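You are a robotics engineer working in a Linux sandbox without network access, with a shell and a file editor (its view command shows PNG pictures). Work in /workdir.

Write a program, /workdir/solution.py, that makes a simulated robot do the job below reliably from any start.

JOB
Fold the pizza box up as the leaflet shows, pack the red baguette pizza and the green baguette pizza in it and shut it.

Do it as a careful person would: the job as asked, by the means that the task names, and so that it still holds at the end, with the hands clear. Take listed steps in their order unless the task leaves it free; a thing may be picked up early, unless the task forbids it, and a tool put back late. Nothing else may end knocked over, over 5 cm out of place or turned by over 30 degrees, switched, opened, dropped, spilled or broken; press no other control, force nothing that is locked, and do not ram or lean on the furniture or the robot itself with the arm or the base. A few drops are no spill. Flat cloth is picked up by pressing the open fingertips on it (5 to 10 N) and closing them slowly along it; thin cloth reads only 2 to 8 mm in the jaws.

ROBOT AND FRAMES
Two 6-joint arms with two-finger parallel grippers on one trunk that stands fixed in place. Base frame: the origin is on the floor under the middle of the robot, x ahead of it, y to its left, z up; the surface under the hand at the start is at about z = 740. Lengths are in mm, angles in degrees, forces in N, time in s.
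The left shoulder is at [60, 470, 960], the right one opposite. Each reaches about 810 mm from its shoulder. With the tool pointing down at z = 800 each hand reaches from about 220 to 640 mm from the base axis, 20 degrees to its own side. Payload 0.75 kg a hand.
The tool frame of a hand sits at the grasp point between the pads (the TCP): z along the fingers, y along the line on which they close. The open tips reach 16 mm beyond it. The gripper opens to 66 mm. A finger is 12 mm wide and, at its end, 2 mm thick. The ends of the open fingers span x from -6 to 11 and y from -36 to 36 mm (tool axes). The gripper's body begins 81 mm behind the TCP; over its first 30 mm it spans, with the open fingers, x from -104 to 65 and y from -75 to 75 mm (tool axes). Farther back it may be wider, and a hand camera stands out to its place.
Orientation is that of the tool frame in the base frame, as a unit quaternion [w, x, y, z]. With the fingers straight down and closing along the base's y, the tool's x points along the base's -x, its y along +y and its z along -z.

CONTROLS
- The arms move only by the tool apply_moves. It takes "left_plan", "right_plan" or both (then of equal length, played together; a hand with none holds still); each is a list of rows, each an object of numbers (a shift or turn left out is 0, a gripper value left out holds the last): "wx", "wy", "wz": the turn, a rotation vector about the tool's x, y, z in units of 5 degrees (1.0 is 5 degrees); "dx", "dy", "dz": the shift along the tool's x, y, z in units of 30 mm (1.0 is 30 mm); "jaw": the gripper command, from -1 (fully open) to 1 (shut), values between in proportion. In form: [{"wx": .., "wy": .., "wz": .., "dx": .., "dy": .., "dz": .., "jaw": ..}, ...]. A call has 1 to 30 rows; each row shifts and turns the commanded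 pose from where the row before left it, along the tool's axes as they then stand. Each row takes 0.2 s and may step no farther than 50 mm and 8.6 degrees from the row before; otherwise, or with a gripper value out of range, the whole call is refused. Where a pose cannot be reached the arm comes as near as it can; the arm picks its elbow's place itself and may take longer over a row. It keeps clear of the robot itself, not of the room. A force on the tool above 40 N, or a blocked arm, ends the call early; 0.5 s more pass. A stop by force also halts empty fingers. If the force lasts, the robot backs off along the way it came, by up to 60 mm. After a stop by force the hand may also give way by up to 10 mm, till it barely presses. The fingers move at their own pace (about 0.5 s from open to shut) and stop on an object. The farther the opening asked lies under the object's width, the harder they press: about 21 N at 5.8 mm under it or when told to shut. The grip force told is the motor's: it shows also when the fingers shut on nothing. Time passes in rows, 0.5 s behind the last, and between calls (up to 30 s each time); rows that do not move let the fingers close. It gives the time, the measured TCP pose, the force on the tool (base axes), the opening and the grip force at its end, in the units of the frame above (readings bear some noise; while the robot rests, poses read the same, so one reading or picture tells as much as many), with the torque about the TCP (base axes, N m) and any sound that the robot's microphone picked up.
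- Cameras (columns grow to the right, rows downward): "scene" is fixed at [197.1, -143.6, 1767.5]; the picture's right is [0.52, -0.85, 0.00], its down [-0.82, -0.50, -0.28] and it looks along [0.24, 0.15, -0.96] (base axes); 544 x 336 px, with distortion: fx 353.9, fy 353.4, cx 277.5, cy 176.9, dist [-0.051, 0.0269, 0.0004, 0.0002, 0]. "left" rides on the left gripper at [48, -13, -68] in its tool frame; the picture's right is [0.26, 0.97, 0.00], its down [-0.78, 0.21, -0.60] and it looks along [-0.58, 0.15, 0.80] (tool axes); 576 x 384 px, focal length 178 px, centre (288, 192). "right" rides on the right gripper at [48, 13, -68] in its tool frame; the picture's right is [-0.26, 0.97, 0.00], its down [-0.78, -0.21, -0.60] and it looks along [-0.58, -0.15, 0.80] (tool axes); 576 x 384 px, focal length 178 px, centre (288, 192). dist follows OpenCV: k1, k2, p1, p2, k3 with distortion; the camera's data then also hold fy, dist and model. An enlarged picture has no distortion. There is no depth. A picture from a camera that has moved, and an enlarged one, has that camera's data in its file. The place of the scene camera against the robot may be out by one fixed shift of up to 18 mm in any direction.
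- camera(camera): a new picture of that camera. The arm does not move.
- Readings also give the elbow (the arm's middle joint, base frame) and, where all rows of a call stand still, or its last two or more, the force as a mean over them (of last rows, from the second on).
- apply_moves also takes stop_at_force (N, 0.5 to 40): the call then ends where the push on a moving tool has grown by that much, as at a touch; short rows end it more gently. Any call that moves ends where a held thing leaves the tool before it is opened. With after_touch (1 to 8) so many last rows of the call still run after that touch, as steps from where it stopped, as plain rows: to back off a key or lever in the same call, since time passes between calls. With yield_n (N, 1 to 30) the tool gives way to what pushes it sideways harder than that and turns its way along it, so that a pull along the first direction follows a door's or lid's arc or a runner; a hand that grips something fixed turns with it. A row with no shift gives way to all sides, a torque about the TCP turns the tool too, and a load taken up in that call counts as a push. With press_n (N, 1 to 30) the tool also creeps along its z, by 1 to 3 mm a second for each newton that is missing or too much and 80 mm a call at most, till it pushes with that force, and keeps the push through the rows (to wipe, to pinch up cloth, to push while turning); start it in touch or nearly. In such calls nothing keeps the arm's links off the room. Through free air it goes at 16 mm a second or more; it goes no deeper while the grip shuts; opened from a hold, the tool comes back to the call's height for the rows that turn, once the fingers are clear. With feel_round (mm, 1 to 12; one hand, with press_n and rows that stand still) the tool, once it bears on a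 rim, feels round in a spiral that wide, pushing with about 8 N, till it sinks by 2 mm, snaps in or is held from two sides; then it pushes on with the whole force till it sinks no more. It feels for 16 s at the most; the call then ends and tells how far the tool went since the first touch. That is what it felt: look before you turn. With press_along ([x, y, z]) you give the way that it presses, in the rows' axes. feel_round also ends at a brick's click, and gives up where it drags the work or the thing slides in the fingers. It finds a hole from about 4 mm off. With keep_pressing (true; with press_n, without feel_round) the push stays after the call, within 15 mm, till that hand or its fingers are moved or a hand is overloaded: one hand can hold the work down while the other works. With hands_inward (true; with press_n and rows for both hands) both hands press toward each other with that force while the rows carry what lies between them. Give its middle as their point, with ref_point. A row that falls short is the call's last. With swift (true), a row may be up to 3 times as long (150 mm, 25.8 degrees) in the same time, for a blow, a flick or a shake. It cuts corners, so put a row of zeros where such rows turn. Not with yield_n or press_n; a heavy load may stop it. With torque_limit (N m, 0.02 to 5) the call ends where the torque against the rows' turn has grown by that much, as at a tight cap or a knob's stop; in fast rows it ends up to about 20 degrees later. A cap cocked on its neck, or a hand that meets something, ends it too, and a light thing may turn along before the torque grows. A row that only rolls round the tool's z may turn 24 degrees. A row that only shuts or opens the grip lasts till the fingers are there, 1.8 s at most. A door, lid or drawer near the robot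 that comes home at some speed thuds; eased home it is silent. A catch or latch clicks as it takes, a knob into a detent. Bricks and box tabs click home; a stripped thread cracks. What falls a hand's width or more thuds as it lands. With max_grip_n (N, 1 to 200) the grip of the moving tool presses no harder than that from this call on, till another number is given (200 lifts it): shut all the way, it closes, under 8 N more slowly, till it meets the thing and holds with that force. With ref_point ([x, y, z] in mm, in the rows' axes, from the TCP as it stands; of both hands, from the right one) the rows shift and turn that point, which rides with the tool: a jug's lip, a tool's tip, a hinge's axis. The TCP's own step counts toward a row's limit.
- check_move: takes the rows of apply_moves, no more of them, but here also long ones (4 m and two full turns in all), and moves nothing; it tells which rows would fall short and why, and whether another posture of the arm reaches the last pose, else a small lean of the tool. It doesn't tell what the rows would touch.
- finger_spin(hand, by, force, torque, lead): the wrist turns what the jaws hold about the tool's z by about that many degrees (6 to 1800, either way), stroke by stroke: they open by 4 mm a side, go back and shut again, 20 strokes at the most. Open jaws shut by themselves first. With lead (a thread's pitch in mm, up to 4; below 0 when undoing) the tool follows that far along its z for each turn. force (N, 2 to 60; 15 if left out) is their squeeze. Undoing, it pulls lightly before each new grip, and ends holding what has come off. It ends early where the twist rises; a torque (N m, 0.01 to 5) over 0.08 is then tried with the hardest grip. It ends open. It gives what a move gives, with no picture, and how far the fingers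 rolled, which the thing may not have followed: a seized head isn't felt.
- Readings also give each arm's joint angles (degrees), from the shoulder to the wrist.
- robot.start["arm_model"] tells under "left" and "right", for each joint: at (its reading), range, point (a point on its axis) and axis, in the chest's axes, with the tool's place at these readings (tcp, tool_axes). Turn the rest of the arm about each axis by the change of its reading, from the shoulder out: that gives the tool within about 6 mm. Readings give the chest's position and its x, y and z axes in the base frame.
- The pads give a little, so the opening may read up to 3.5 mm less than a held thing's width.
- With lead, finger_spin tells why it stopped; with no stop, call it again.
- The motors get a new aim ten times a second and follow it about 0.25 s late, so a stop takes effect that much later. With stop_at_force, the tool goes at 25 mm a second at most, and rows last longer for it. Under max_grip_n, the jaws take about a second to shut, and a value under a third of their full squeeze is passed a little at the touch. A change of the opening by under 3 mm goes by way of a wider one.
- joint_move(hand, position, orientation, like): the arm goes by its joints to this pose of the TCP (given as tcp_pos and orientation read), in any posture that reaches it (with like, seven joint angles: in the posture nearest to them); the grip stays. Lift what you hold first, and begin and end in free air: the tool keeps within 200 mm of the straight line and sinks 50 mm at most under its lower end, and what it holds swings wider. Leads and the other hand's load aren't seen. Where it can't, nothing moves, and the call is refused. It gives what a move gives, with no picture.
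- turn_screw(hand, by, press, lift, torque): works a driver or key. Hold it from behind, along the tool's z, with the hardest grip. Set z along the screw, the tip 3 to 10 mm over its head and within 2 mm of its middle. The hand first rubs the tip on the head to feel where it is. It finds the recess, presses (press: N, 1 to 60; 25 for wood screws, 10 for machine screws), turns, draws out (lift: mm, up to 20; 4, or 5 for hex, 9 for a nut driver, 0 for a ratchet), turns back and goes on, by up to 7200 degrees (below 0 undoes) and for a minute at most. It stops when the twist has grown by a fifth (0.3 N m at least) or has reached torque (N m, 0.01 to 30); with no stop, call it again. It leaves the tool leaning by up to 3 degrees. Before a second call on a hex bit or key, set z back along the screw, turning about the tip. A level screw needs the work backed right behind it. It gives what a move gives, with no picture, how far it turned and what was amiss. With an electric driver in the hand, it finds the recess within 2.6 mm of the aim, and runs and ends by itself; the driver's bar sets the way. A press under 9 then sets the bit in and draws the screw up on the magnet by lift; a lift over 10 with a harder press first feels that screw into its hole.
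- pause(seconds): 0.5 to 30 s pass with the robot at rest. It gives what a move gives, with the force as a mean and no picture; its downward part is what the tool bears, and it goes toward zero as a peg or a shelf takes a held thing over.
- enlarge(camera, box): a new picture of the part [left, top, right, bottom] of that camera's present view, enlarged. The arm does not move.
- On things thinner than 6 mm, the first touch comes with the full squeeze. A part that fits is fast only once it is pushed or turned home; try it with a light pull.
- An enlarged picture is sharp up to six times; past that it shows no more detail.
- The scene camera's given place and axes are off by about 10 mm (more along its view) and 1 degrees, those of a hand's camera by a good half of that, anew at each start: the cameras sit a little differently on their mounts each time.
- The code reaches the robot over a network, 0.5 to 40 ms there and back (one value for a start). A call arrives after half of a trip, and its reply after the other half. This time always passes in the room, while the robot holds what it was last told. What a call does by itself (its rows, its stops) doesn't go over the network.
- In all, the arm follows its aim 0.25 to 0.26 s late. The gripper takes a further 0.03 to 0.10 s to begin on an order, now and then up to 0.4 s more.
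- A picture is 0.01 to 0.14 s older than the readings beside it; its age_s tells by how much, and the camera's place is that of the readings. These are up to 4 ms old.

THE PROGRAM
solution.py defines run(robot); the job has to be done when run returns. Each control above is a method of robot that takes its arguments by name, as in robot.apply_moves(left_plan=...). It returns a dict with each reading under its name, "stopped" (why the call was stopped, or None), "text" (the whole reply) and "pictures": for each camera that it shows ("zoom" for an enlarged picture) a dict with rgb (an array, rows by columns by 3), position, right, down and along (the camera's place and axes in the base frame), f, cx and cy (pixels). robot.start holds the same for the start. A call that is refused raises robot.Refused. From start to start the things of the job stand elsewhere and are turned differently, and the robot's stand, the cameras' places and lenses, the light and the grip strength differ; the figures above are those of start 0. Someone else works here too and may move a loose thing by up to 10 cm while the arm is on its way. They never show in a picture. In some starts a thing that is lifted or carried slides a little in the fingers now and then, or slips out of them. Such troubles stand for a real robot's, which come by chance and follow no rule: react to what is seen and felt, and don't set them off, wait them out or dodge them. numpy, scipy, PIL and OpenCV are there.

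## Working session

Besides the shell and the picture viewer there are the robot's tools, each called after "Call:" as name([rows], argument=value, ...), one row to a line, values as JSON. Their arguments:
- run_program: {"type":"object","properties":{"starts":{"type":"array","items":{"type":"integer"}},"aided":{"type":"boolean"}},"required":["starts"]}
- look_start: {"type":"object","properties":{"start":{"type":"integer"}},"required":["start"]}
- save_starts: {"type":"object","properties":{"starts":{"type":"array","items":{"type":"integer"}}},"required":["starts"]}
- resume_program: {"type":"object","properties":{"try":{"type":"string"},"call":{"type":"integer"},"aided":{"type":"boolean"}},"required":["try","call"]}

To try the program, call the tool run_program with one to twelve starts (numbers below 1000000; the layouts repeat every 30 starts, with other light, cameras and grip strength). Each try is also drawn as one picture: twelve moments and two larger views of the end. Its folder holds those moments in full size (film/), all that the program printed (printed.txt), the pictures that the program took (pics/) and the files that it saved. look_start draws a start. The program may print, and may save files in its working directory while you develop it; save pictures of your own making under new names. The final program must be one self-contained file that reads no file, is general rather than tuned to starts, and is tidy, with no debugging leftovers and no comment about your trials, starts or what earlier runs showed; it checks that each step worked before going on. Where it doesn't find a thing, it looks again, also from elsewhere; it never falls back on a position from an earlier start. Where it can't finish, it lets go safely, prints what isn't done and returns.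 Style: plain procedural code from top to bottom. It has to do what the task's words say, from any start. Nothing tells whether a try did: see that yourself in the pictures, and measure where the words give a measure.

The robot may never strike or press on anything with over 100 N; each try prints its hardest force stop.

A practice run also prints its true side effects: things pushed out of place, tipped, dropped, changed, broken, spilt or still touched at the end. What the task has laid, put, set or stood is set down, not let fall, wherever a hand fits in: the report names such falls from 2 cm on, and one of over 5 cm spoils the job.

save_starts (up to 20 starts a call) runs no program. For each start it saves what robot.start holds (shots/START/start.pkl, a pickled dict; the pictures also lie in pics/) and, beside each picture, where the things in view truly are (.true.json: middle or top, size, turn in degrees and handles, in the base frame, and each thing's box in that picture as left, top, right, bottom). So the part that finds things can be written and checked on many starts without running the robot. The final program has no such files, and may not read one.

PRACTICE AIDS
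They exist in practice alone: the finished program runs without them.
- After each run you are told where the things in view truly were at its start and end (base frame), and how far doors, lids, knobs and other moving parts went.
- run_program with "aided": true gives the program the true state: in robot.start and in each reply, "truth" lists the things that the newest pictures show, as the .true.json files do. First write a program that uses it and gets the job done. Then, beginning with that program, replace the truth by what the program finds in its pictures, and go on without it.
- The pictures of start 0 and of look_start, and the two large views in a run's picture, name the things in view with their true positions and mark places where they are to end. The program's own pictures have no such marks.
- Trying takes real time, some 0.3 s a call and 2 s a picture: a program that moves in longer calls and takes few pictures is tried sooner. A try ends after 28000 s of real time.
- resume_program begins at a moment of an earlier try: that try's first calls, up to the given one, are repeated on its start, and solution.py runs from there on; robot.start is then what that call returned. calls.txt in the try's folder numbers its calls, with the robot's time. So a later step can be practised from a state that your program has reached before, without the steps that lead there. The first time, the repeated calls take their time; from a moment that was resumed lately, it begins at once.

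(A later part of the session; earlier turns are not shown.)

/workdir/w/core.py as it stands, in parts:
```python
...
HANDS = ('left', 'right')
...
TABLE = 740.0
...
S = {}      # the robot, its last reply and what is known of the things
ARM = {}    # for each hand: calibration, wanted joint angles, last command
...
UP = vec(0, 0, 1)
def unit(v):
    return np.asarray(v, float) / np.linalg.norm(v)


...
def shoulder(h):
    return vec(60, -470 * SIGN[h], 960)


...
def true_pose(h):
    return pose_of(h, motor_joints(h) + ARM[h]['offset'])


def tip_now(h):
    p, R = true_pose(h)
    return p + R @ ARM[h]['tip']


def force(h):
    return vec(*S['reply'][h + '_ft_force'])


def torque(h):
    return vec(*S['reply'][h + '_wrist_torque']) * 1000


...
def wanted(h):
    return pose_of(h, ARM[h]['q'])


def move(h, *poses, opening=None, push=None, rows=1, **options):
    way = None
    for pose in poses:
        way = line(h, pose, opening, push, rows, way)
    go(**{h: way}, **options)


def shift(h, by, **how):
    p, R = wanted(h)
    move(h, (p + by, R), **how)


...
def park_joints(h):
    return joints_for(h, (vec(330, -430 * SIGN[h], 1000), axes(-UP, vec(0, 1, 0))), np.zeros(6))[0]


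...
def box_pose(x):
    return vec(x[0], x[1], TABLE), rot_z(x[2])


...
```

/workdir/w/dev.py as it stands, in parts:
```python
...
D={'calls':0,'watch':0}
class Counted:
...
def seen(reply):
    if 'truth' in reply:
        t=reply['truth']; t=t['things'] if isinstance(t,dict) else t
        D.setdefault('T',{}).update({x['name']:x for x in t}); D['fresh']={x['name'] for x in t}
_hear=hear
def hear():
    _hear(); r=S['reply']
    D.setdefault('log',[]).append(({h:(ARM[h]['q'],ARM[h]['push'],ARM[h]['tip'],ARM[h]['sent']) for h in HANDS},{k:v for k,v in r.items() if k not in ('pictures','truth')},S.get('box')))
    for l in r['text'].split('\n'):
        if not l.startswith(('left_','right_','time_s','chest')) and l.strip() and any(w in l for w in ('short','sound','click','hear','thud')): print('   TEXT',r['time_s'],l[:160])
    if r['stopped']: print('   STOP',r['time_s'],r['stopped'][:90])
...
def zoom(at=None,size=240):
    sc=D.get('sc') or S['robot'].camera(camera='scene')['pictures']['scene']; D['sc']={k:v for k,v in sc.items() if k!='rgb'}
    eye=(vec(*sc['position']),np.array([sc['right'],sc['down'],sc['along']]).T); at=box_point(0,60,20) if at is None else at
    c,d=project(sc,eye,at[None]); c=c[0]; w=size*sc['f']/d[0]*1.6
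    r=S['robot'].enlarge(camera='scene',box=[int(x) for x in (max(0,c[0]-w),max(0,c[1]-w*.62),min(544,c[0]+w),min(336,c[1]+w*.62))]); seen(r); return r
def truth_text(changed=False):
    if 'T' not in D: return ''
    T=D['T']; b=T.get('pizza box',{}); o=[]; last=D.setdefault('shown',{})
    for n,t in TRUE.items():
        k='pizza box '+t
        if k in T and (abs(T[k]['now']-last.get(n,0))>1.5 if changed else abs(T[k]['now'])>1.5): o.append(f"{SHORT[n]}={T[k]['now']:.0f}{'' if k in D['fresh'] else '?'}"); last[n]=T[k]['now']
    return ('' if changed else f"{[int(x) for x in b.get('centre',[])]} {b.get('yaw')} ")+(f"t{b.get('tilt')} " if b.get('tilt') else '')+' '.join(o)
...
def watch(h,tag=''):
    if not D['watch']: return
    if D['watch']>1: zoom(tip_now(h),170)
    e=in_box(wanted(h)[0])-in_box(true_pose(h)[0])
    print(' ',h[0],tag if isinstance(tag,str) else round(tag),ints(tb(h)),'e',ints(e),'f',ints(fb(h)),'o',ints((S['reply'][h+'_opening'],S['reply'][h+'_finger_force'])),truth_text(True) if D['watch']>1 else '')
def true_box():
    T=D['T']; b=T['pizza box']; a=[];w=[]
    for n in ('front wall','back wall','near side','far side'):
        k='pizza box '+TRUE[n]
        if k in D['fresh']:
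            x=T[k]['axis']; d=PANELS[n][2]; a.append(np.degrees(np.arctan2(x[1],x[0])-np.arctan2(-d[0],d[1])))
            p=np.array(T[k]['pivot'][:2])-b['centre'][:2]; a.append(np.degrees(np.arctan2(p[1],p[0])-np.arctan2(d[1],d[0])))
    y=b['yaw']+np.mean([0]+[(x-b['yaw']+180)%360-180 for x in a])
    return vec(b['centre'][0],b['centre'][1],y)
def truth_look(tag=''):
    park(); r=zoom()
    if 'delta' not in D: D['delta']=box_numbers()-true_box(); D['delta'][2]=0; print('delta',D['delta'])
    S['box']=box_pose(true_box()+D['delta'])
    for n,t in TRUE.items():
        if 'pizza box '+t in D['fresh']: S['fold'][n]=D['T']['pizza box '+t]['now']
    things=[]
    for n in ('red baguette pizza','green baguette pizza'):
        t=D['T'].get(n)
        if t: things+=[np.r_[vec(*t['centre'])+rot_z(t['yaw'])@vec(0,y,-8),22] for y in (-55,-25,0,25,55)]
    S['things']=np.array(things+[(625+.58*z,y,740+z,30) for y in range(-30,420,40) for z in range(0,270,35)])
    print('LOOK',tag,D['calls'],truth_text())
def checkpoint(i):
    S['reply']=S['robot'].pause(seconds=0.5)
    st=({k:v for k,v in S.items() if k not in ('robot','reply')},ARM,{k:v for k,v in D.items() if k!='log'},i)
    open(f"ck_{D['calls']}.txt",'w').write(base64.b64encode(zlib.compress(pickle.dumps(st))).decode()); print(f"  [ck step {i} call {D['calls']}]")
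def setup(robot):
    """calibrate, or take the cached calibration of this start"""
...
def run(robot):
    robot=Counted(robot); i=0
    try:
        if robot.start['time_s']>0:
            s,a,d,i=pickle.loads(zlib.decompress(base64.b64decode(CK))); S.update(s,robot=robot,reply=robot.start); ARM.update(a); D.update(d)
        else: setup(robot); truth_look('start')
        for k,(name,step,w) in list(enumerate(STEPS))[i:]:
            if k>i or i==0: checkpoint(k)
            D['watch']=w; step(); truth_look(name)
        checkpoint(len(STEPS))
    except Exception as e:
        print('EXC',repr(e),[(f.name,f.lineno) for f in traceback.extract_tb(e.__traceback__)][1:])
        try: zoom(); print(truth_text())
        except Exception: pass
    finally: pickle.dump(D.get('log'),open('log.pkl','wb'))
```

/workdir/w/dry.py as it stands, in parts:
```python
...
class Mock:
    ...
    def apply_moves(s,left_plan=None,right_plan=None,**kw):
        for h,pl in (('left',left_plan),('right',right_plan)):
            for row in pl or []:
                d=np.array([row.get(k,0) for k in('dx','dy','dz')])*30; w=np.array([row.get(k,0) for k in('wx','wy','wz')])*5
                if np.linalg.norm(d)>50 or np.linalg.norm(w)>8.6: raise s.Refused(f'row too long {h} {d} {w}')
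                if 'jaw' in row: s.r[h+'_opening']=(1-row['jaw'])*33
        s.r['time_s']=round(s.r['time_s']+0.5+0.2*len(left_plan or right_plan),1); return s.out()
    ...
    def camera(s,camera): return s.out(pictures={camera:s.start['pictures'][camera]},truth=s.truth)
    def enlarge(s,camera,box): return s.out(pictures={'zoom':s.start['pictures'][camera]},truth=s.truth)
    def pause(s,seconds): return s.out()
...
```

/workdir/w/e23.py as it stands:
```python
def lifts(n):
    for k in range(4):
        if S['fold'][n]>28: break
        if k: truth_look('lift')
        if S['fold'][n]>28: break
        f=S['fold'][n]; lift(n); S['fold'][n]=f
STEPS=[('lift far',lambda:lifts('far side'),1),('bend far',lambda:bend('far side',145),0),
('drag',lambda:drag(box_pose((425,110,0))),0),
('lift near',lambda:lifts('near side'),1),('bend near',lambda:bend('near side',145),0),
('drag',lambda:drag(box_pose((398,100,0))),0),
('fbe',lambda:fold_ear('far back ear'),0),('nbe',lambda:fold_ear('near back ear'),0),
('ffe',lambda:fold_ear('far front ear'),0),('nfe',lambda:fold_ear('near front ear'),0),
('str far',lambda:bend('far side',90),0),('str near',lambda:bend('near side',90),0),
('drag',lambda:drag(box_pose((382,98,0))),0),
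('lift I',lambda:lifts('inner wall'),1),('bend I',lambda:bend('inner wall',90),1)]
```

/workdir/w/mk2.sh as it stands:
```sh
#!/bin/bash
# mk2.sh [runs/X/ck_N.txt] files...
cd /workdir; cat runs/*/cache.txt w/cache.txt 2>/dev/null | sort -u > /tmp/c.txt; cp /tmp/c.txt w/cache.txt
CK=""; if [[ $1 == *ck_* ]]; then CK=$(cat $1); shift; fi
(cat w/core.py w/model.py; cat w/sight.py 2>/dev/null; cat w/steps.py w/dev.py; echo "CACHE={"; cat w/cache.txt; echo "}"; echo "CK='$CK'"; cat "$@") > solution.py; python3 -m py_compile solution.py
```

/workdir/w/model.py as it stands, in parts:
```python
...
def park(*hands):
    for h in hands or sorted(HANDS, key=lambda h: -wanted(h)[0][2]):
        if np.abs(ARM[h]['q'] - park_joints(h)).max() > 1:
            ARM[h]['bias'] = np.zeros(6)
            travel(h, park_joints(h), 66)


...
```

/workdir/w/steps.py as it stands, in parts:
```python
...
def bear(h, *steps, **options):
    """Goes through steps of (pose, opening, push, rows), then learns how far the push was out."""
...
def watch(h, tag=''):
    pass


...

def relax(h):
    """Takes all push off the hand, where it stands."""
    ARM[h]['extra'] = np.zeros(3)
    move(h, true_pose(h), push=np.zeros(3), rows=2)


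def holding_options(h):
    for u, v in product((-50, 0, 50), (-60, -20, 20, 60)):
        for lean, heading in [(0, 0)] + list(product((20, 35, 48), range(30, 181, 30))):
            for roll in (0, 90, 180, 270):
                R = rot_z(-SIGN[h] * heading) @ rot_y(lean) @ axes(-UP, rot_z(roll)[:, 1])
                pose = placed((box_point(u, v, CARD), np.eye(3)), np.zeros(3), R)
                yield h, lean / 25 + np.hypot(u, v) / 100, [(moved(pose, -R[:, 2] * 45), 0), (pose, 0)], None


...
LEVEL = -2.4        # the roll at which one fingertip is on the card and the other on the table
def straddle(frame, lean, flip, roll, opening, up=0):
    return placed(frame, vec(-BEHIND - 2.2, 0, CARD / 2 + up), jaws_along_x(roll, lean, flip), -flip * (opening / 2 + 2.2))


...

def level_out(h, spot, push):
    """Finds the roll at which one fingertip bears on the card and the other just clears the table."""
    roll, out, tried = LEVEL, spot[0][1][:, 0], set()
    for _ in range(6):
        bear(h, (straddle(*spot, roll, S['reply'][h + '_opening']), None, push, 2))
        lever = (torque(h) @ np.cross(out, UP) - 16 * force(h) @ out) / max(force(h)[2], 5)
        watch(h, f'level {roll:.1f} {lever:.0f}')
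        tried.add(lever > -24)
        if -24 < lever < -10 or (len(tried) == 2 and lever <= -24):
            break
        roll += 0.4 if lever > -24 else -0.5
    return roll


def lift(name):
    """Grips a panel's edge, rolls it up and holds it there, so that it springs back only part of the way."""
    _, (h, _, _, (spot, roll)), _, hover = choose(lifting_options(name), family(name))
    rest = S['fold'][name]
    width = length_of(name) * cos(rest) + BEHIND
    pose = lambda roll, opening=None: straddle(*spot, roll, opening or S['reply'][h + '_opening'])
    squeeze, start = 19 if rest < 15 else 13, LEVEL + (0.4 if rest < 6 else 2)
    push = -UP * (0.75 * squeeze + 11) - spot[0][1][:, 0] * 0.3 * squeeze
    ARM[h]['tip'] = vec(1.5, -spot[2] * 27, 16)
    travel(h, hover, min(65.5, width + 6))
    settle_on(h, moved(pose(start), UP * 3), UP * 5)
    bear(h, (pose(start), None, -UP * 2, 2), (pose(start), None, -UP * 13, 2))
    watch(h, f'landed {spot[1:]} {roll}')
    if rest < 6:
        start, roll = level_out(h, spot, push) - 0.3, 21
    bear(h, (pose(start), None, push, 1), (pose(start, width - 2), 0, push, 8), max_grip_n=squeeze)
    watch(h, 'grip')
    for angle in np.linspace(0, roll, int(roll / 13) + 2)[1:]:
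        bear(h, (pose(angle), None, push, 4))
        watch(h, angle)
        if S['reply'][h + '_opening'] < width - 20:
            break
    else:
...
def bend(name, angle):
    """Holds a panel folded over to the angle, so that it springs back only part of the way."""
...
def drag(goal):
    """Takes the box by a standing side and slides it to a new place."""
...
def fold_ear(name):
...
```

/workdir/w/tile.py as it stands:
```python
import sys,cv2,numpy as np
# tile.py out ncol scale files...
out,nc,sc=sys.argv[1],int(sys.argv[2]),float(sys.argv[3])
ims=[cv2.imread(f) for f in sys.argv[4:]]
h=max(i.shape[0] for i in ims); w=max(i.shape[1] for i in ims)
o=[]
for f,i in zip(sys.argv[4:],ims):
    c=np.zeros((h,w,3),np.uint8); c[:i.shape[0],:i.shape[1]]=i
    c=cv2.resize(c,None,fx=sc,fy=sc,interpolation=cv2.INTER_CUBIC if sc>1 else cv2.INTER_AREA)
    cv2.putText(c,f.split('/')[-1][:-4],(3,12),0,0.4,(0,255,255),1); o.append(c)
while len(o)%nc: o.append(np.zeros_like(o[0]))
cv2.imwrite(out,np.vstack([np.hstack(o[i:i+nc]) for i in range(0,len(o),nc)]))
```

Call:
run_program(starts=[22], aided=true)

```text
start 22: the program ran to its end; ended at 24 s after 20 calls; force stops 1, the hardest at 40 N; side effects: pizza box is still touched; picture: runs/056_start22/film.png
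truly, at the start (base frame, mm): pizza box middle [382.0, 96.0, 741.0], turned 2.0 degrees; red baguette pizza middle [612.0, -184.0, 761.0], turned -52.0 degrees; pizza box inside top [382.0, 98.0, 743.0], turned 2.0 degrees; green baguette pizza middle [573.0, -129.0, 761.0], turned -57.0 degrees; pizza box left back ear middle [260.0, 215.0, 741.0], turned to 0.0 degrees (shut 90.0, open 0.0); pizza box left side middle [264.0, 92.0, 741.0], turned to -0.0 degrees (shut 90.0, open 0.0); pizza box back wall middle [378.0, 219.0, 741.0], turned to -0.0 degrees (shut 90.0, open 0.0); pizza box left lid wing middle [267.0, 337.0, 741.0], turned to 0.0 degrees (shut 90.0, open 0.0); pizza box lid middle [375.0, 337.0, 741.0], turned to 0.0 degrees (shut 90.0, open 0.0); pizza box right back ear middle [496.0, 222.0, 741.0], turned to 0.0 degrees (shut 90.0, open 0.0); pizza box right side middle [500.0, 99.0, 741.0], turned to 0.0 degrees (shut 90.0, open 0.0); pizza box left front ear middle [267.0, -30.0, 741.0], turned to -0.0 degrees (shut 90.0, open 0.0); pizza box front wall middle [385.0, -27.0, 741.0], turned to -0.0 degrees (shut 90.0, open 0.0); pizza box wall top middle [386.0, -57.0, 741.0], turned to -0.0 degrees (shut 90.0, open 0.0); pizza box right lid wing middle [483.0, 344.0, 741.0], turned to 0.0 degrees (shut 90.0, open 0.0); pizza box inner wall middle [387.0, -87.0, 741.0], turned to -0.0 degrees (shut 90.0, open 0.0)
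truly, at the end (base frame, mm): pizza box middle [393.0, 94.0, 741.0], turned 2.0 degrees; red baguette pizza middle [612.0, -184.0, 761.0], turned -52.0 degrees; pizza box inside top [393.0, 95.0, 743.0], turned 2.0 degrees; green baguette pizza middle [573.0, -129.0, 761.0], turned -57.0 degrees; pizza box right side middle [511.0, 98.0, 744.0], turned to 6.3 degrees (shut 90.0, open 0.0); pizza box right back ear middle [506.0, 221.0, 744.0], turned to 0.1 degrees (shut 90.0, open 0.0); pizza box back wall middle [388.0, 217.0, 742.0], turned to 0.1 degrees (shut 90.0, open 0.0); pizza box right front ear middle [516.0, -24.0, 744.0], turned to -0.0 degrees (shut 90.0, open 0.0); pizza box front wall middle [398.0, -30.0, 742.0], turned to 0.1 degrees (shut 90.0, open 0.0); pizza box left side middle [275.0, 89.0, 742.0], turned to -0.0 degrees (shut 90.0, open 0.0); pizza box right lid wing middle [492.0, 342.0, 742.0], turned to 0.0 degrees (shut 90.0, open 0.0); pizza box wall top middle [399.0, -59.0, 742.0], turned to -0.0 degrees (shut 90.0, open 0.0); pizza box left back ear middle [271.0, 211.0, 742.0], turned to 0.0 degrees (shut 90.0, open 0.0); pizza box lid middle [384.0, 335.0, 742.0], turned to -0.1 degrees (shut 90.0, open 0.0); pizza box inner wall middle [400.0, -89.0, 742.0], turned to -0.0 degrees (shut 90.0, open 0.0); red napkin middle [386.0, -402.0, 757.0], its own corners [[403.0, -472.0, 741.0], [484.0, -377.0, 764.0], [423.0, -279.0, 741.0], [307.0, -412.0, 741.0]], 34% lying open
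truly, parts that move: pizza box left back ear turns from 90 (shut) to 0 (open) degrees: 0 at the start, 0 to 0 on the way, 0 at the end; pizza box left side turns from 90 (shut) to 0 (open) degrees: -0 at the start, -0 to -0 on the way, -0 at the end; pizza box back wall turns from 90 (shut) to 0 (open) degrees: -0 at the start, -0 to 0.2 on the way, 0.1 at the end; pizza box left lid wing turns from 90 (shut) to 0 (open) degrees: 0 at the start, 0 to 0 on the way, 0 at the end; pizza box lid turns from 90 (shut) to 0 (open) degrees: 0 at the start, -0.1 to 0 on the way, -0.1 at the end; pizza box right back ear turns from 90 (shut) to 0 (open) degrees: 0 at the start, 0 to 0.1 on the way, 0.1 at the end; pizza box right side turns from 90 (shut) to 0 (open) degrees: 0 at the start, 0 to 14.5 on the way, 6.3 at the end; pizza box left front ear turns from 90 (shut) to 0 (open) degrees: -0 at the start, -0 to -0 on the way, -0 at the end
delta [-2.6 -3.2  0. ]
LOOK start 5 [382, 96, 741] 2.0 
  [ck step 0 call 6]
  l landed (0, 1) 48 89,41,2 e 2,-1,0 f -5,3,19 o 66,0 
  l level -2.4 37 89,41,3 e 2,-1,0 f -1,3,24 o 66,0 
  l level -2.0 21 89,41,2 e 2,-1,0 f 9,-1,21 o 66,0 
  l level -1.6 -31 89,41,2 e 3,-1,1 f 11,-3,24 o 65,0 
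  l grip 88,41,3 e -1,-1,0 f 10,-2,23 o 62,17 
  l 10 87,41,4 e 2,-1,1 f 4,0,28 o 61,16 
  l 21 73,40,-3 e 15,0,8 f -3,2,23 o 19,0 
   STOP 22.7 stopped in row 3 (left hand): the force on the tool passed its limit at 40 N (the readings
EXC Trouble('the arm stopped: stopped in row 3 (left hand): the force on the tool passed its limit at 40 N (the readings are from after the stop); the commanded pose is now the measured one') [('<lambda>', 1215), ('lifts', 1214), ('lift', 921), ('move', 283), ('go', 234)]
[393, 94, 741] 2.0 fs=6
```

```bash
cd /workdir; python3 - <<'EOF'
s=open('w/steps.py').read()
a=s.index("def level_out(h, spot, push):"); b=s.index("def lift(name):")
s=s[:a]+'''def level_out(h, spot, push):
    """Rolls the hand till the outer fingertip bears on the table too. Gives that roll."""
    out = spot[0][1][:, 0]
    for roll in LEVEL + 0.3 - 0.55 * np.arange(5):
        bear(h, (straddle(*spot, roll, S['reply'][h + '_opening']), None, push, 2))
        lever = (torque(h) @ np.cross(out, UP) - 16 * force(h) @ out) / max(force(h)[2], 5)
        watch(h, f'level {roll:.1f} {lever:.0f}')
        if lever > -15:
            break
    return roll


'''+s[b:]
s=s.replace("LEVEL + (0.4 if rest < 6 else 2)","LEVEL + (0.3 if rest < 4 else 1.2)").replace("    if rest < 6:\n        start, roll","    if rest < 4:\n        start, roll")
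s=s.replace('''    ARM[h]['extra'] = np.zeros(3)
    move(h, true_pose(h), push=-UP * 4, rows=2)
    shift(h, UP * 8, opening=65.5, push=np.zeros(3), rows=3, max_grip_n=200)
    shift(h, UP * 45)
''','''    relax(h)
    shift(h, UP * 14, opening=65.5, rows=2, max_grip_n=200)
    shift(h, UP * 40)
''')
s=s.replace('''    """Takes all push off the hand, where it stands."""
    ARM[h]['extra'] = np.zeros(3)
    move(h, true_pose(h), push=np.zeros(3), rows=2)''','''    """Takes all push off the hand."""
    ARM[h]['extra'] = np.zeros(3)
    shift(h, UP * 2, push=np.zeros(3), rows=2)''')
open('w/steps.py','w').write(s)
EOF
w/mk2.sh w/e23.py
```

```text
(no output)
```

Call:
run_program(starts=[22], aided=true)

```text
start 22: the program ran to its end; ended at 118 s after 66 calls; force stops 0; side effects: none; picture: runs/057_start22/film.png
truly, at the start (base frame, mm): pizza box middle [382.0, 96.0, 741.0], turned 2.0 degrees; red baguette pizza middle [612.0, -184.0, 761.0], turned -52.0 degrees; pizza box inside top [382.0, 98.0, 743.0], turned 2.0 degrees; green baguette pizza middle [573.0, -129.0, 761.0], turned -57.0 degrees; pizza box left back ear middle [260.0, 215.0, 741.0], turned to 0.0 degrees (shut 90.0, open 0.0); pizza box left side middle [264.0, 92.0, 741.0], turned to -0.0 degrees (shut 90.0, open 0.0); pizza box back wall middle [378.0, 219.0, 741.0], turned to -0.0 degrees (shut 90.0, open 0.0); pizza box left lid wing middle [267.0, 337.0, 741.0], turned to 0.0 degrees (shut 90.0, open 0.0); pizza box lid middle [375.0, 337.0, 741.0], turned to 0.0 degrees (shut 90.0, open 0.0); pizza box right back ear middle [496.0, 222.0, 741.0], turned to 0.0 degrees (shut 90.0, open 0.0); pizza box right side middle [500.0, 99.0, 741.0], turned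 to 0.0 degrees (shut 90.0, open 0.0); pizza box left front ear middle [267.0, -30.0, 741.0], turned to -0.0 degrees (shut 90.0, open 0.0); pizza box front wall middle [385.0, -27.0, 741.0], turned to -0.0 degrees (shut 90.0, open 0.0); pizza box wall top middle [386.0, -57.0, 741.0], turned to -0.0 degrees (shut 90.0, open 0.0); pizza box right lid wing middle [483.0, 344.0, 741.0], turned to 0.0 degrees (shut 90.0, open 0.0); pizza box inner wall middle [387.0, -87.0, 741.0], turned to -0.0 degrees (shut 90.0, open 0.0)
truly, at the end (base frame, mm): pizza box middle [351.0, 90.0, 742.0], turned 4.0 degrees; red baguette pizza middle [612.0, -184.0, 761.0], turned -52.0 degrees; pizza box inside top [351.0, 91.0, 743.0], turned 4.0 degrees; green baguette pizza middle [573.0, -129.0, 761.0], turned -57.0 degrees; red napkin middle [386.0, -402.0, 757.0], its own corners [[403.0, -472.0, 741.0], [484.0, -377.0, 764.0], [423.0, -279.0, 741.0], [307.0, -412.0, 741.0]], 34% lying open; pizza box lid flap middle [325.0, 443.0, 742.0], turned to 0.1 degrees (shut 90.0, open 0.0); pizza box lid middle [333.0, 330.0, 741.0], turned to 0.0 degrees (shut 90.0, open 0.0); pizza box left lid wing middle [225.0, 325.0, 741.0], turned to -0.0 degrees (shut 90.0, open 0.0); pizza box right lid wing middle [441.0, 342.0, 742.0], turned to 0.2 degrees (shut 90.0, open 0.0); pizza box back wall middle [342.0, 212.0, 742.0], turned to -0.0 degrees (shut 90.0, open 0.0); pizza box right back ear middle [458.0, 220.0, 753.0], turned to 0.0 degrees (shut 90.0, open 0.0); brown pot lid middle [441.0, 652.0, 747.0], turned 90.0 degrees; pizza box left back ear middle [225.0, 203.0, 742.0], turned to 0.1 degrees (shut 90.0, open 0.0); yellow dish cloth middle [614.0, -403.0, 754.0], its own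 corners [[714.0, -404.0, 751.0], [663.0, -365.0, 741.0], [511.0, -377.0, 741.0], [633.0, -517.0, 742.0]], 37% lying open; blue pot lid middle [536.0, 652.0, 747.0], turned 90.0 degrees; brown pot lid middle [441.0, 740.0, 747.0], turned 90.0 degrees
truly, parts that move: pizza box left back ear turns from 90 (shut) to 0 (open) degrees: 0 at the start, 0 to 0.1 on the way, 0.1 at the end; pizza box left side turns from 90 (shut) to 0 (open) degrees: -0 at the start, -0 to -0 on the way, 0 at the end; pizza box back wall turns from 90 (shut) to 0 (open) degrees: -0 at the start, -0 to 0.2 on the way, -0 at the end; pizza box left lid wing turns from 90 (shut) to 0 (open) degrees: 0 at the start, 0 to 0 on the way, -0 at the end; pizza box lid turns from 90 (shut) to 0 (open) degrees: 0 at the start, -0.2 to 0 on the way, 0 at the end; pizza box right back ear turns from 90 (shut) to 0 (open) degrees: 0 at the start, 0 to 0.1 on the way, 0 at the end; pizza box right side turns from 90 (shut) to 0 (open) degrees: 0 at the start, 0 to 51.1 on the way, 24.4 at the end; pizza box left front ear turns from 90 (shut) to 0 (open) degrees: -0 at the start, -0 to 0.3 on the way, 0.3 at the end
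delta [-2.6 -3.2  0. ]
LOOK start 5 [382, 96, 741] 2.0 
  [ck step 0 call 6]
  l landed (0, 1) 48 90,40,2 e 1,0,0 f -1,0,18 o 66,0 
  l level -2.1 -33 90,40,2 e 1,0,0 f 4,0,25 o 65,0 
  l level -2.7 33 90,40,3 e 1,0,0 f -1,4,22 o 66,0 
  l grip 86,41,3 e 1,-1,0 f 12,-3,20 o 52,15 
  l 10 85,42,3 e 0,-2,0 f 10,-2,26 o 52,14 
  l 21 84,41,3 e 0,-2,0 f 7,0,25 o 51,15 
LOOK lift 21 [372, 95, 741] 3.0 
  l landed (0, 1) 48 89,21,3 e 1,-1,0 f -8,7,23 o 64,0 
  l level -2.1 -7 89,22,3 e 1,-1,0 f 5,0,24 o 64,0 
  l grip 87,22,3 e 0,-2,0 f 9,-1,19 o 57,15 
  l 10 87,22,3 e 0,-2,0 f 7,-2,26 o 56,13 
  l 21 88,22,3 e -2,-2,1 f 9,-2,19 o 50,13 
LOOK lift 35 [367, 93, 741] 3.0 
  l landed (0, 1) 48 90,20,3 e 1,1,0 f 0,1,19 o 65,1 
  l level -2.1 -29 89,20,3 e 2,1,0 f 2,1,24 o 64,0 
  l level -2.7 35 89,19,3 e 2,1,0 f -1,5,25 o 65,0 
  l grip 86,22,3 e 1,-2,0 f 14,-4,20 o 48,15 
  l 10 83,22,3 e -1,-2,0 f 10,-4,23 o 48,14 
  l 21 83,22,2 e -1,-2,0 f 6,-1,26 o 48,14 
LOOK lift 50 [358, 93, 742] 4.0 
  l landed (0, 1) 48 91,1,3 e 0,-1,0 f -4,4,18 o 66,1 
  l level -2.1 28 91,2,3 e 1,-1,0 f -2,6,26 o 65,0 
  l grip 85,3,3 e 2,-3,0 f 11,-2,20 o 51,14 
  l 10 84,3,3 e -1,-3,0 f 9,-4,25 o 49,14 
  l 21 85,3,2 e -2,-3,1 f 8,-2,24 o 45,15 
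LOOK lift far 64 [351, 90, 742] 4.0 
  [ck step 1 call 65]
solution.py:927: RuntimeWarning: divide by zero encountered in scalar divide
  opening = depth * abs(cos(angle)) / sin(angle) + 3
solution.py:928: RuntimeWarning: divide by zero encountered in scalar divide
  point = vec(length_of(name) * cos(angle) - depth * cos(angle) / sin(angle) / 2, 0, length_of(name) * sin(angle) - depth)
solution.py:607: RuntimeWarning: invalid value encountered in matmul
  return np.asarray(points, float) @ pose[1].T + pose[0]
solution.py:671: RuntimeWarning: invalid value encountered in subtract
  n = int(max(np.linalg.norm(b[0] - a[0]) / 70, np.linalg.norm(turn_of(a[1].T @ b[1])) / 20)) + 1
EXC ValueError('cannot convert float NaN to integer') [('<lambda>', 1212), ('bend', 977), ('choose', 697), ('ranked', 690), ('rate', 671)]
[351, 90, 742] 4.0
```

```bash
cd /workdir; ls runs/057_start22/pics | grep png; python3 w/tile.py w/t.png 3 0.6 runs/057_start22/pics/*zoom.png
```

```text
000_left.png
000_right.png
000_scene.png
004_scene.png
005_zoom.png
026_zoom.png
044_zoom.png
063_zoom.png
081_zoom.png
083_zoom.png
```

View /workdir/w/t.png

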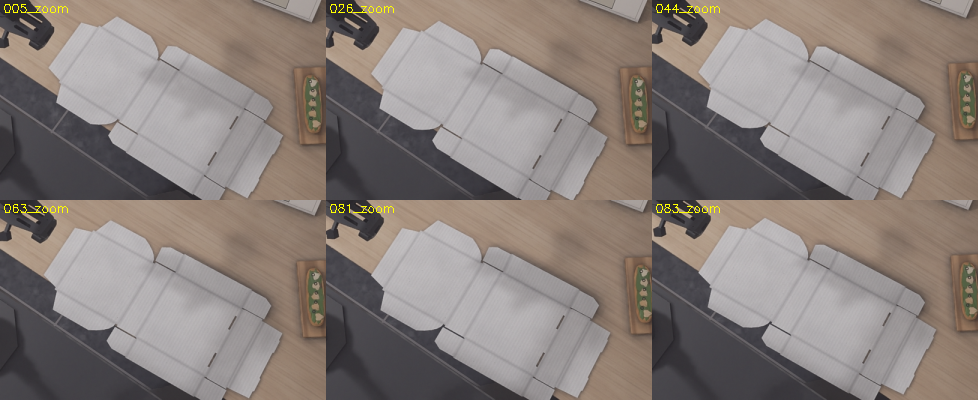

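```bash
cd /workdir; python3 - <<'EOF'
s=open('w/dev.py').read()
s=s.replace('''    park(); r=zoom()
''','''    fresh=set()
    if tag!='start': seen(S['robot'].pause(seconds=0.5)); fresh=set(D['fresh']); seen(S['reply']); fresh|=D['fresh']
    park(); r=zoom(); D['fresh']|=fresh
''')
s=s.replace('''        if k in D['fresh']:
            x=T[k]['axis']''','''        if k in D['fresh'] and k in T:
            x=T[k]['axis']''')
open('w/dev.py','w').write(s)
EOF
cat > w/e24.py <<'EOF'
def run(robot):
    robot=Counted(robot); setup(robot)
    r=robot.apply_moves(left_plan=[{}]); print(r.keys(), type(r.get('pictures')), [x['name'] for x in r['truth']] if 'truth' in r else None)
    r=robot.pause(seconds=0.5); print(r.keys(), [x['name'] for x in r['truth']] if 'truth' in r else None)
    r=robot.camera(camera='scene'); print(r.keys(), [x['name'] for x in r['truth']] if 'truth' in r else None)
    r=robot.enlarge(camera='scene',box=[150,80,400,250]); print(r.keys(), [x['name'] for x in r['truth']] if 'truth' in r else None)
    print({k:(v if k!='rgb' else v.shape) for k,v in r['pictures']['zoom'].items()}); print(r['text'])
    r=robot.enlarge(camera='scene',box=[200,100,300,200]); print({k:(v if k!='rgb' else v.shape) for k,v in r['pictures']['zoom'].items()})
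EOF
w/mk2.sh w/e24.py
```

```text
(no output)
```

Call:
run_program(starts=[22], aided=true)

```text
start 22: the program ran to its end; ended at 6 s after 8 calls; force stops 0; side effects: none; picture: runs/058_start22/film.png
truly, at the start (base frame, mm): pizza box middle [382.0, 96.0, 741.0], turned 2.0 degrees; red baguette pizza middle [612.0, -184.0, 761.0], turned -52.0 degrees; pizza box inside top [382.0, 98.0, 743.0], turned 2.0 degrees; green baguette pizza middle [573.0, -129.0, 761.0], turned -57.0 degrees; pizza box left back ear middle [260.0, 215.0, 741.0], turned to 0.0 degrees (shut 90.0, open 0.0); pizza box left side middle [264.0, 92.0, 741.0], turned to -0.0 degrees (shut 90.0, open 0.0); pizza box back wall middle [378.0, 219.0, 741.0], turned to -0.0 degrees (shut 90.0, open 0.0); pizza box left lid wing middle [267.0, 337.0, 741.0], turned to 0.0 degrees (shut 90.0, open 0.0); pizza box lid middle [375.0, 337.0, 741.0], turned to 0.0 degrees (shut 90.0, open 0.0); pizza box right back ear middle [496.0, 222.0, 741.0], turned to 0.0 degrees (shut 90.0, open 0.0); pizza box right side middle [500.0, 99.0, 741.0], turned to 0.0 degrees (shut 90.0, open 0.0); pizza box left front ear middle [267.0, -30.0, 741.0], turned to -0.0 degrees (shut 90.0, open 0.0); pizza box front wall middle [385.0, -27.0, 741.0], turned to -0.0 degrees (shut 90.0, open 0.0); pizza box wall top middle [386.0, -57.0, 741.0], turned to -0.0 degrees (shut 90.0, open 0.0); pizza box right lid wing middle [483.0, 344.0, 741.0], turned to 0.0 degrees (shut 90.0, open 0.0); pizza box inner wall middle [387.0, -87.0, 741.0], turned to -0.0 degrees (shut 90.0, open 0.0)
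truly, at the end (base frame, mm): pizza box middle [382.0, 96.0, 741.0], turned 2.0 degrees; red baguette pizza middle [612.0, -184.0, 761.0], turned -52.0 degrees; pizza box inside top [382.0, 98.0, 743.0], turned 2.0 degrees; green baguette pizza middle [573.0, -129.0, 761.0], turned -57.0 degrees; red napkin middle [386.0, -402.0, 757.0], its own corners [[403.0, -472.0, 741.0], [484.0, -377.0, 764.0], [423.0, -279.0, 741.0], [307.0, -412.0, 741.0]], 34% lying open; pizza box lid flap middle [372.0, 450.0, 741.0], turned to 0.0 degrees (shut 90.0, open 0.0); pizza box lid middle [375.0, 337.0, 741.0], turned to 0.0 degrees (shut 90.0, open 0.0); pizza box left lid wing middle [267.0, 337.0, 741.0], turned to 0.0 degrees (shut 90.0, open 0.0); pizza box right lid wing middle [483.0, 344.0, 741.0], turned to 0.0 degrees (shut 90.0, open 0.0); pizza box back wall middle [378.0, 219.0, 741.0], turned to -0.0 degrees (shut 90.0, open 0.0); pizza box left back ear middle [260.0, 215.0, 741.0], turned to 0.0 degrees (shut 90.0, open 0.0); brown pot lid middle [441.0, 652.0, 747.0], turned 90.0 degrees; yellow dish cloth middle [614.0, -403.0, 754.0], its own corners [[714.0, -404.0, 751.0], [663.0, -365.0, 741.0], [511.0, -377.0, 741.0], [633.0, -517.0, 742.0]], 37% lying open; pizza box right back ear middle [496.0, 222.0, 741.0], turned to 0.0 degrees (shut 90.0, open 0.0); blue pot lid middle [536.0, 652.0, 747.0], turned 90.0 degrees; brown pot lid middle [441.0, 740.0, 747.0], turned 90.0 degrees
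truly, parts that move: pizza box left back ear turns from 90 (shut) to 0 (open) degrees: 0 at the start, 0 to 0 on the way, 0 at the end; pizza box left side turns from 90 (shut) to 0 (open) degrees: -0 at the start, -0 to -0 on the way, -0 at the end; pizza box back wall turns from 90 (shut) to 0 (open) degrees: -0 at the start, -0 to -0 on the way, -0 at the end; pizza box left lid wing turns from 90 (shut) to 0 (open) degrees: 0 at the start, 0 to 0 on the way, 0 at the end; pizza box lid turns from 90 (shut) to 0 (open) degrees: 0 at the start, 0 to 0 on the way, 0 at the end; pizza box right back ear turns from 90 (shut) to 0 (open) degrees: 0 at the start, 0 to 0 on the way, 0 at the end; pizza box right side turns from 90 (shut) to 0 (open) degrees: 0 at the start, 0 to 0 on the way, 0 at the end; pizza box left front ear turns from 90 (shut) to 0 (open) degrees: -0 at the start, -0 to -0 on the way, -0 at the end
 'chest axes', 'truth', 'pictures']) <class 'dict'> ['pizza box', 'red baguette pizza', 'pizza box inside', 'green baguette pizza', 'red napkin', 'pizza box lid flap', 'pizza box lid', 'pizza box left lid wing', 'pizza box right lid wing', 'pizza box back wall', 'pizza box left back ear', 'brown pot lid', 'yellow dish cloth', 'pizza box right back ear', 'blue pot lid', 'brown pot lid']
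dict_keys(['stopped', 'text', 'time_s', 'left_tcp_pos', 'left_orientation', 'left_ft_force', 'left_mean force', 'left_wrist_torque', 'left_opening', 'left_finger_force', 'left_joint angles', 'left_elbow', 'right_tcp_pos', 'right_orientation', 'right_ft_force', 'right_mean force', 'right_wrist_torque', 'right_opening', 'right_finger_force', 'right_joint angles', 'right_elbow', 'chest position', 'chest axes', 'truth', 'pictures']) ['pizza box', 'red baguette pizza', 'pizza box inside', 'green baguette pizza', 'red napkin', 'pizza box lid flap', 'pizza box lid', 'pizza box left lid wing', 'pizza box right lid wing', 'pizza box back wall', 'pizza box left back ear', 'brown pot lid', 'yellow dish cloth', 'pizza box right back ear', 'blue pot lid', 'brown pot lid']
dict_keys(['stopped', 'text', 'taken', 'truth', 'pictures']) ['pizza box', 'red baguette pizza', 'pizza box inside', 'green baguette pizza', 'red napkin', 'pizza box lid flap', 'pizza box lid', 'pizza box left lid wing', 'pizza box right lid wing', 'pizza box back wall', 'pizza box left back ear', 'brown pot lid', 'yellow dish cloth', 'pizza box right back ear', 'blue pot lid', 'brown pot lid']
dict_keys(['stopped', 'text', '1.94 times; it has an f, cx and cy of its own', 'truth', 'pictures']) ['pizza box', 'red baguette pizza', 'pizza box inside', 'green baguette pizza', 'red napkin', 'pizza box lid flap', 'pizza box lid', 'pizza box left lid wing', 'pizza box right lid wing', 'pizza box back wall', 'pizza box left back ear', 'brown pot lid', 'yellow dish cloth', 'pizza box right back ear', 'blue pot lid', 'brown pot lid']
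{'position': array([ 238.3,  -89.7, 1950.9]), 'right': array([ 0.5, -0.8,  0. ]), 'down': array([-0.8, -0.5, -0.3]), 'along': array([ 0.2,  0.1, -1. ]), 'f': 868.6, 'cx': 276.9, 'cy': 189.7, 'age_s': 0.041, 'rgb': (333, 544, 3)}
1.94 times; it has an f, cx and cy of its own
{'position': array([ 238.3,  -89.7, 1950.9]), 'right': array([ 0.5, -0.8,  0. ]), 'down': array([-0.8, -0.5, -0.3]), 'along': array([ 0.2,  0.1, -1. ]), 'f': 1481.8, 'cx': 363.3, 'cy': 256.1, 'age_s': 0.018, 'rgb': (333, 544, 3)}
```

```bash
cd /workdir; python3 - <<'EOF'
s=open('w/dev.py').read()
s=s.replace("    _hear(); r=S['reply']\n","    _hear(); r=S['reply']; seen(r)\n")
s=s.replace("    if D['watch']>1: zoom(tip_now(h),170)\n","    if D['watch']>1: zoom(tip_now(h),170)\n    seen(S['reply'])\n")
s=s.replace("truth_text(True) if D['watch']>1 else '')","truth_text(True))")
s=s.replace("seen(S['robot'].pause(seconds=0.5)); fresh=set(D['fresh']); seen(S['reply']); fresh|=D['fresh']","seen(S['reply']); fresh=set(D['fresh'])")
open('w/dev.py','w').write(s)
EOF
w/mk2.sh w/e23.py
```

```text
(no output)
```

Call:
run_program(starts=[22], aided=true)

```text
start 22: the program ran to its end; ended at 133 s after 78 calls; force stops 1, the hardest at 40 N; side effects: none; picture: runs/059_start22/film.png
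truly, at the start (base frame, mm): pizza box middle [382.0, 96.0, 741.0], turned 2.0 degrees; red baguette pizza middle [612.0, -184.0, 761.0], turned -52.0 degrees; pizza box inside top [382.0, 98.0, 743.0], turned 2.0 degrees; green baguette pizza middle [573.0, -129.0, 761.0], turned -57.0 degrees; pizza box left back ear middle [260.0, 215.0, 741.0], turned to 0.0 degrees (shut 90.0, open 0.0); pizza box left side middle [264.0, 92.0, 741.0], turned to -0.0 degrees (shut 90.0, open 0.0); pizza box back wall middle [378.0, 219.0, 741.0], turned to -0.0 degrees (shut 90.0, open 0.0); pizza box left lid wing middle [267.0, 337.0, 741.0], turned to 0.0 degrees (shut 90.0, open 0.0); pizza box lid middle [375.0, 337.0, 741.0], turned to 0.0 degrees (shut 90.0, open 0.0); pizza box right back ear middle [496.0, 222.0, 741.0], turned to 0.0 degrees (shut 90.0, open 0.0); pizza box right side middle [500.0, 99.0, 741.0], turned to 0.0 degrees (shut 90.0, open 0.0); pizza box left front ear middle [267.0, -30.0, 741.0], turned to -0.0 degrees (shut 90.0, open 0.0); pizza box front wall middle [385.0, -27.0, 741.0], turned to -0.0 degrees (shut 90.0, open 0.0); pizza box wall top middle [386.0, -57.0, 741.0], turned to -0.0 degrees (shut 90.0, open 0.0); pizza box right lid wing middle [483.0, 344.0, 741.0], turned to 0.0 degrees (shut 90.0, open 0.0); pizza box inner wall middle [387.0, -87.0, 741.0], turned to -0.0 degrees (shut 90.0, open 0.0)
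truly, at the end (base frame, mm): pizza box middle [429.0, 118.0, 741.0], turned 1.0 degrees; red baguette pizza middle [612.0, -184.0, 761.0], turned -52.0 degrees; pizza box inside top [429.0, 120.0, 743.0], turned 1.0 degrees; green baguette pizza middle [573.0, -129.0, 761.0], turned -57.0 degrees; pizza box left side middle [311.0, 117.0, 742.0], turned to 0.2 degrees (shut 90.0, open 0.0); pizza box left back ear middle [310.0, 239.0, 742.0], turned to 0.3 degrees (shut 90.0, open 0.0); pizza box left front ear middle [312.0, -6.0, 742.0], turned to 0.4 degrees (shut 90.0, open 0.0); pizza box back wall middle [428.0, 241.0, 741.0], turned to 0.0 degrees (shut 90.0, open 0.0); pizza box front wall middle [430.0, -5.0, 742.0], turned to 0.2 degrees (shut 90.0, open 0.0); pizza box wall top middle [430.0, -35.0, 742.0], turned to -0.1 degrees (shut 90.0, open 0.0); pizza box right side middle [523.0, 119.0, 768.0], turned to 84.9 degrees (shut 90.0, open 0.0); pizza box left lid wing middle [319.0, 362.0, 742.0], turned to 0.0 degrees (shut 90.0, open 0.0); pizza box inner wall middle [431.0, -65.0, 742.0], turned to -0.1 degrees (shut 90.0, open 0.0); pizza box right back ear middle [523.0, 241.0, 768.0], turned to -3.7 degrees (shut 90.0, open 0.0); pizza box lid middle [427.0, 359.0, 741.0], turned to -0.0 degrees (shut 90.0, open 0.0); red napkin middle [386.0, -402.0, 757.0], its own corners [[403.0, -472.0, 741.0], [484.0, -377.0, 764.0], [423.0, -279.0, 741.0], [307.0, -412.0, 741.0]], 34% lying open
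truly, parts that move: pizza box left back ear turns from 90 (shut) to 0 (open) degrees: 0 at the start, 0 to 0.4 on the way, 0.3 at the end; pizza box left side turns from 90 (shut) to 0 (open) degrees: -0 at the start, -0 to 0.2 on the way, 0.2 at the end; pizza box back wall turns from 90 (shut) to 0 (open) degrees: -0 at the start, -0.3 to 0.2 on the way, 0 at the end; pizza box left lid wing turns from 90 (shut) to 0 (open) degrees: 0 at the start, 0 to 0 on the way, 0 at the end; pizza box lid turns from 90 (shut) to 0 (open) degrees: 0 at the start, -0.2 to 0.2 on the way, -0 at the end; pizza box right back ear turns from 90 (shut) to 0 (open) degrees: 0 at the start, -16.3 to 0.1 on the way, -3.7 at the end; pizza box right side turns from 90 (shut) to 0 (open) degrees: 0 at the start, 0 to 143.5 on the way, 84.9 at the end; pizza box left front ear turns from 90 (shut) to 0 (open) degrees: -0 at the start, -0 to 0.4 on the way, 0.4 at the end
delta [-2.6 -3.2  0. ]
LOOK start 5 [382, 96, 741] 2.0 
  [ck step 0 call 6]
  l landed (0, 1) 48 90,40,2 e 2,1,0 f 0,-1,18 o 66,0 
  l level -2.1 -33 89,40,3 e 2,1,0 f 4,-1,25 o 65,0 
  l level -2.7 15 89,40,3 e 2,1,0 f 0,5,23 o 65,0 
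  l grip 87,40,3 e 0,-1,0 f 12,-4,21 o 57,15 
  l 10 86,41,3 e 1,-1,0 f 8,-1,25 o 56,14 fs=14
  l 21 86,41,3 e 0,-1,1 f 9,-2,19 o 50,12 fs=24
LOOK lift 21 [373, 95, 741] 3.0 fs=8
  l landed (0, 1) 48 91,21,3 e 0,-1,0 f -5,7,21 o 66,1 
  l grip 87,22,3 e -1,-1,0 f 9,-4,18 o 58,16 
  l 12 87,21,3 e 0,-1,0 f 6,-1,24 o 57,14 fs=24
  l 24 88,21,3 e -1,-1,1 f 7,-1,23 o 49,15 fs=34
  l 36 87,21,3 e -4,-1,0 f 6,1,27 o 49,16 fs=46
  l 48 87,21,3 e -4,-1,0 f 4,1,29 o 49,15 fs=58
LOOK lift 36 [368, 92, 741] 2.0 fs=32
LOOK lift far 37 [368, 92, 741] 2.0 fs=32?
  [ck step 1 call 38]
   STOP 74.3 stopped in row 2 (left hand): the held thing left the tool; the commanded pose is now the 
   STOP 76.6 stopped in row 2 (left hand): the held thing left the tool; the commanded pose is now the 
LOOK bend far 57 [366, 93, 741] 2.0 fs=85 ffe=-3 fbe=-4
  [ck step 2 call 58]
LOOK drag 68 [429, 117, 742] 1.0 fs=85 ffe=-3 fbe=-4
  [ck step 3 call 69]
  l landed (0, 1) 48 -91,21,3 e 0,-1,0 f -1,3,19 o 66,0 
  l level -2.1 -12 -91,21,3 e 0,-1,0 f -4,1,27 o 66,0 
   STOP 130.6 stopped in row 3 (left hand): the force on the tool passed its limit at 40 N (the readings
EXC Trouble('the arm stopped: stopped in row 3 (left hand): the force on the tool passed its limit at 40 N (the readings are from after the stop); the commanded pose is now the measured one') [('<lambda>', 1217), ('lifts', 1214), ('lift', 908), ('bear', 767), ('go', 234)]
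[429, 118, 741] 1.0 fs=85 ffe=-3? fbe=-4
```

```bash
cd /workdir; python3 - <<'EOF'
s=open('w/steps.py').read()
s=s.replace('''    push = -UP * (0.75 * squeeze + 11) - spot[0][1][:, 0] * 0.3 * squeeze
''','''    inward = -spot[0][1][:, 0]
    push = -UP * (0.6 * squeeze + 11 - 4 * inward @ unit(spot[0][0] - shoulder(h))) + inward * 0.3 * squeeze
''')
s=s.replace('''def holding_options(h):''','''def withdraw():
    """Lets go, and draws the hands that are low down back along their fingers."""
    for h in HANDS:
        if wanted(h)[0][2] < TABLE + 260 and np.abs(ARM[h]['q'] - park_joints(h)).max() > 1:
            try:
                relax(h)
                move(h, wanted(h), opening=min(66, S['reply'][h + '_opening'] + 16), rows=2, max_grip_n=200)
                shift(h, UP * 10 - wanted(h)[1][:, 2] * 45)
                shift(h, UP * 30)
            except Trouble as trouble:
                print(trouble)


def attempt(step, *details):
    """Does a step, gets clear if it fails, and looks at what came of it."""
    try:
        step(*details)
    except Trouble as trouble:
        print(trouble)
        withdraw()
    look()


def holding_options(h):''')
open('w/steps.py','w').write(s)
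s=open('w/dev.py').read()
s=s.replace("def checkpoint(i):","def look(): truth_look()\ndef checkpoint(i):")
s=s.replace("D['watch']=w; step(); truth_look(name)","D['watch']=w; print('STEP',name); n=D.get('looks',0); step()\n            if D.get('looks',0)==n: look()")
s=s.replace("    print('LOOK',tag","    D['looks']=D.get('looks',0)+1\n    print('LOOK',tag")
s=s.replace("""print(f"  [ck step {i} call {D['calls']}]")""","""print(f"[ck {i} call {D['calls']}]",end=' ')""")
open('w/dev.py','w').write(s)
EOF
cat > w/e23.py <<'EOF'
def lifts(n):
    for k in range(5):
        if S['fold'][n]<28: attempt(lift,n)
STEPS=[('lift far',lambda:lifts('far side'),1),('bend far',lambda:bend('far side',145),0),
('drag',lambda:drag(box_pose((425,110,0))),0),
('lift near',lambda:lifts('near side'),1),('bend near',lambda:bend('near side',145),0),
('drag',lambda:drag(box_pose((398,100,0))),0),
('fbe',lambda:fold_ear('far back ear'),0),('nbe',lambda:fold_ear('near back ear'),0),
('ffe',lambda:fold_ear('far front ear'),0),('nfe',lambda:fold_ear('near front ear'),0),
('str far',lambda:bend('far side',90),0),('str near',lambda:bend('near side',90),0),
('drag',lambda:drag(box_pose((382,98,0))),0),
('lift I',lambda:lifts('inner wall'),1),('bend I',lambda:bend('inner wall',90),1)]
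EOF
w/mk2.sh runs/059_start22/ck_69.txt w/e23.py
```

```text
(no output)
```

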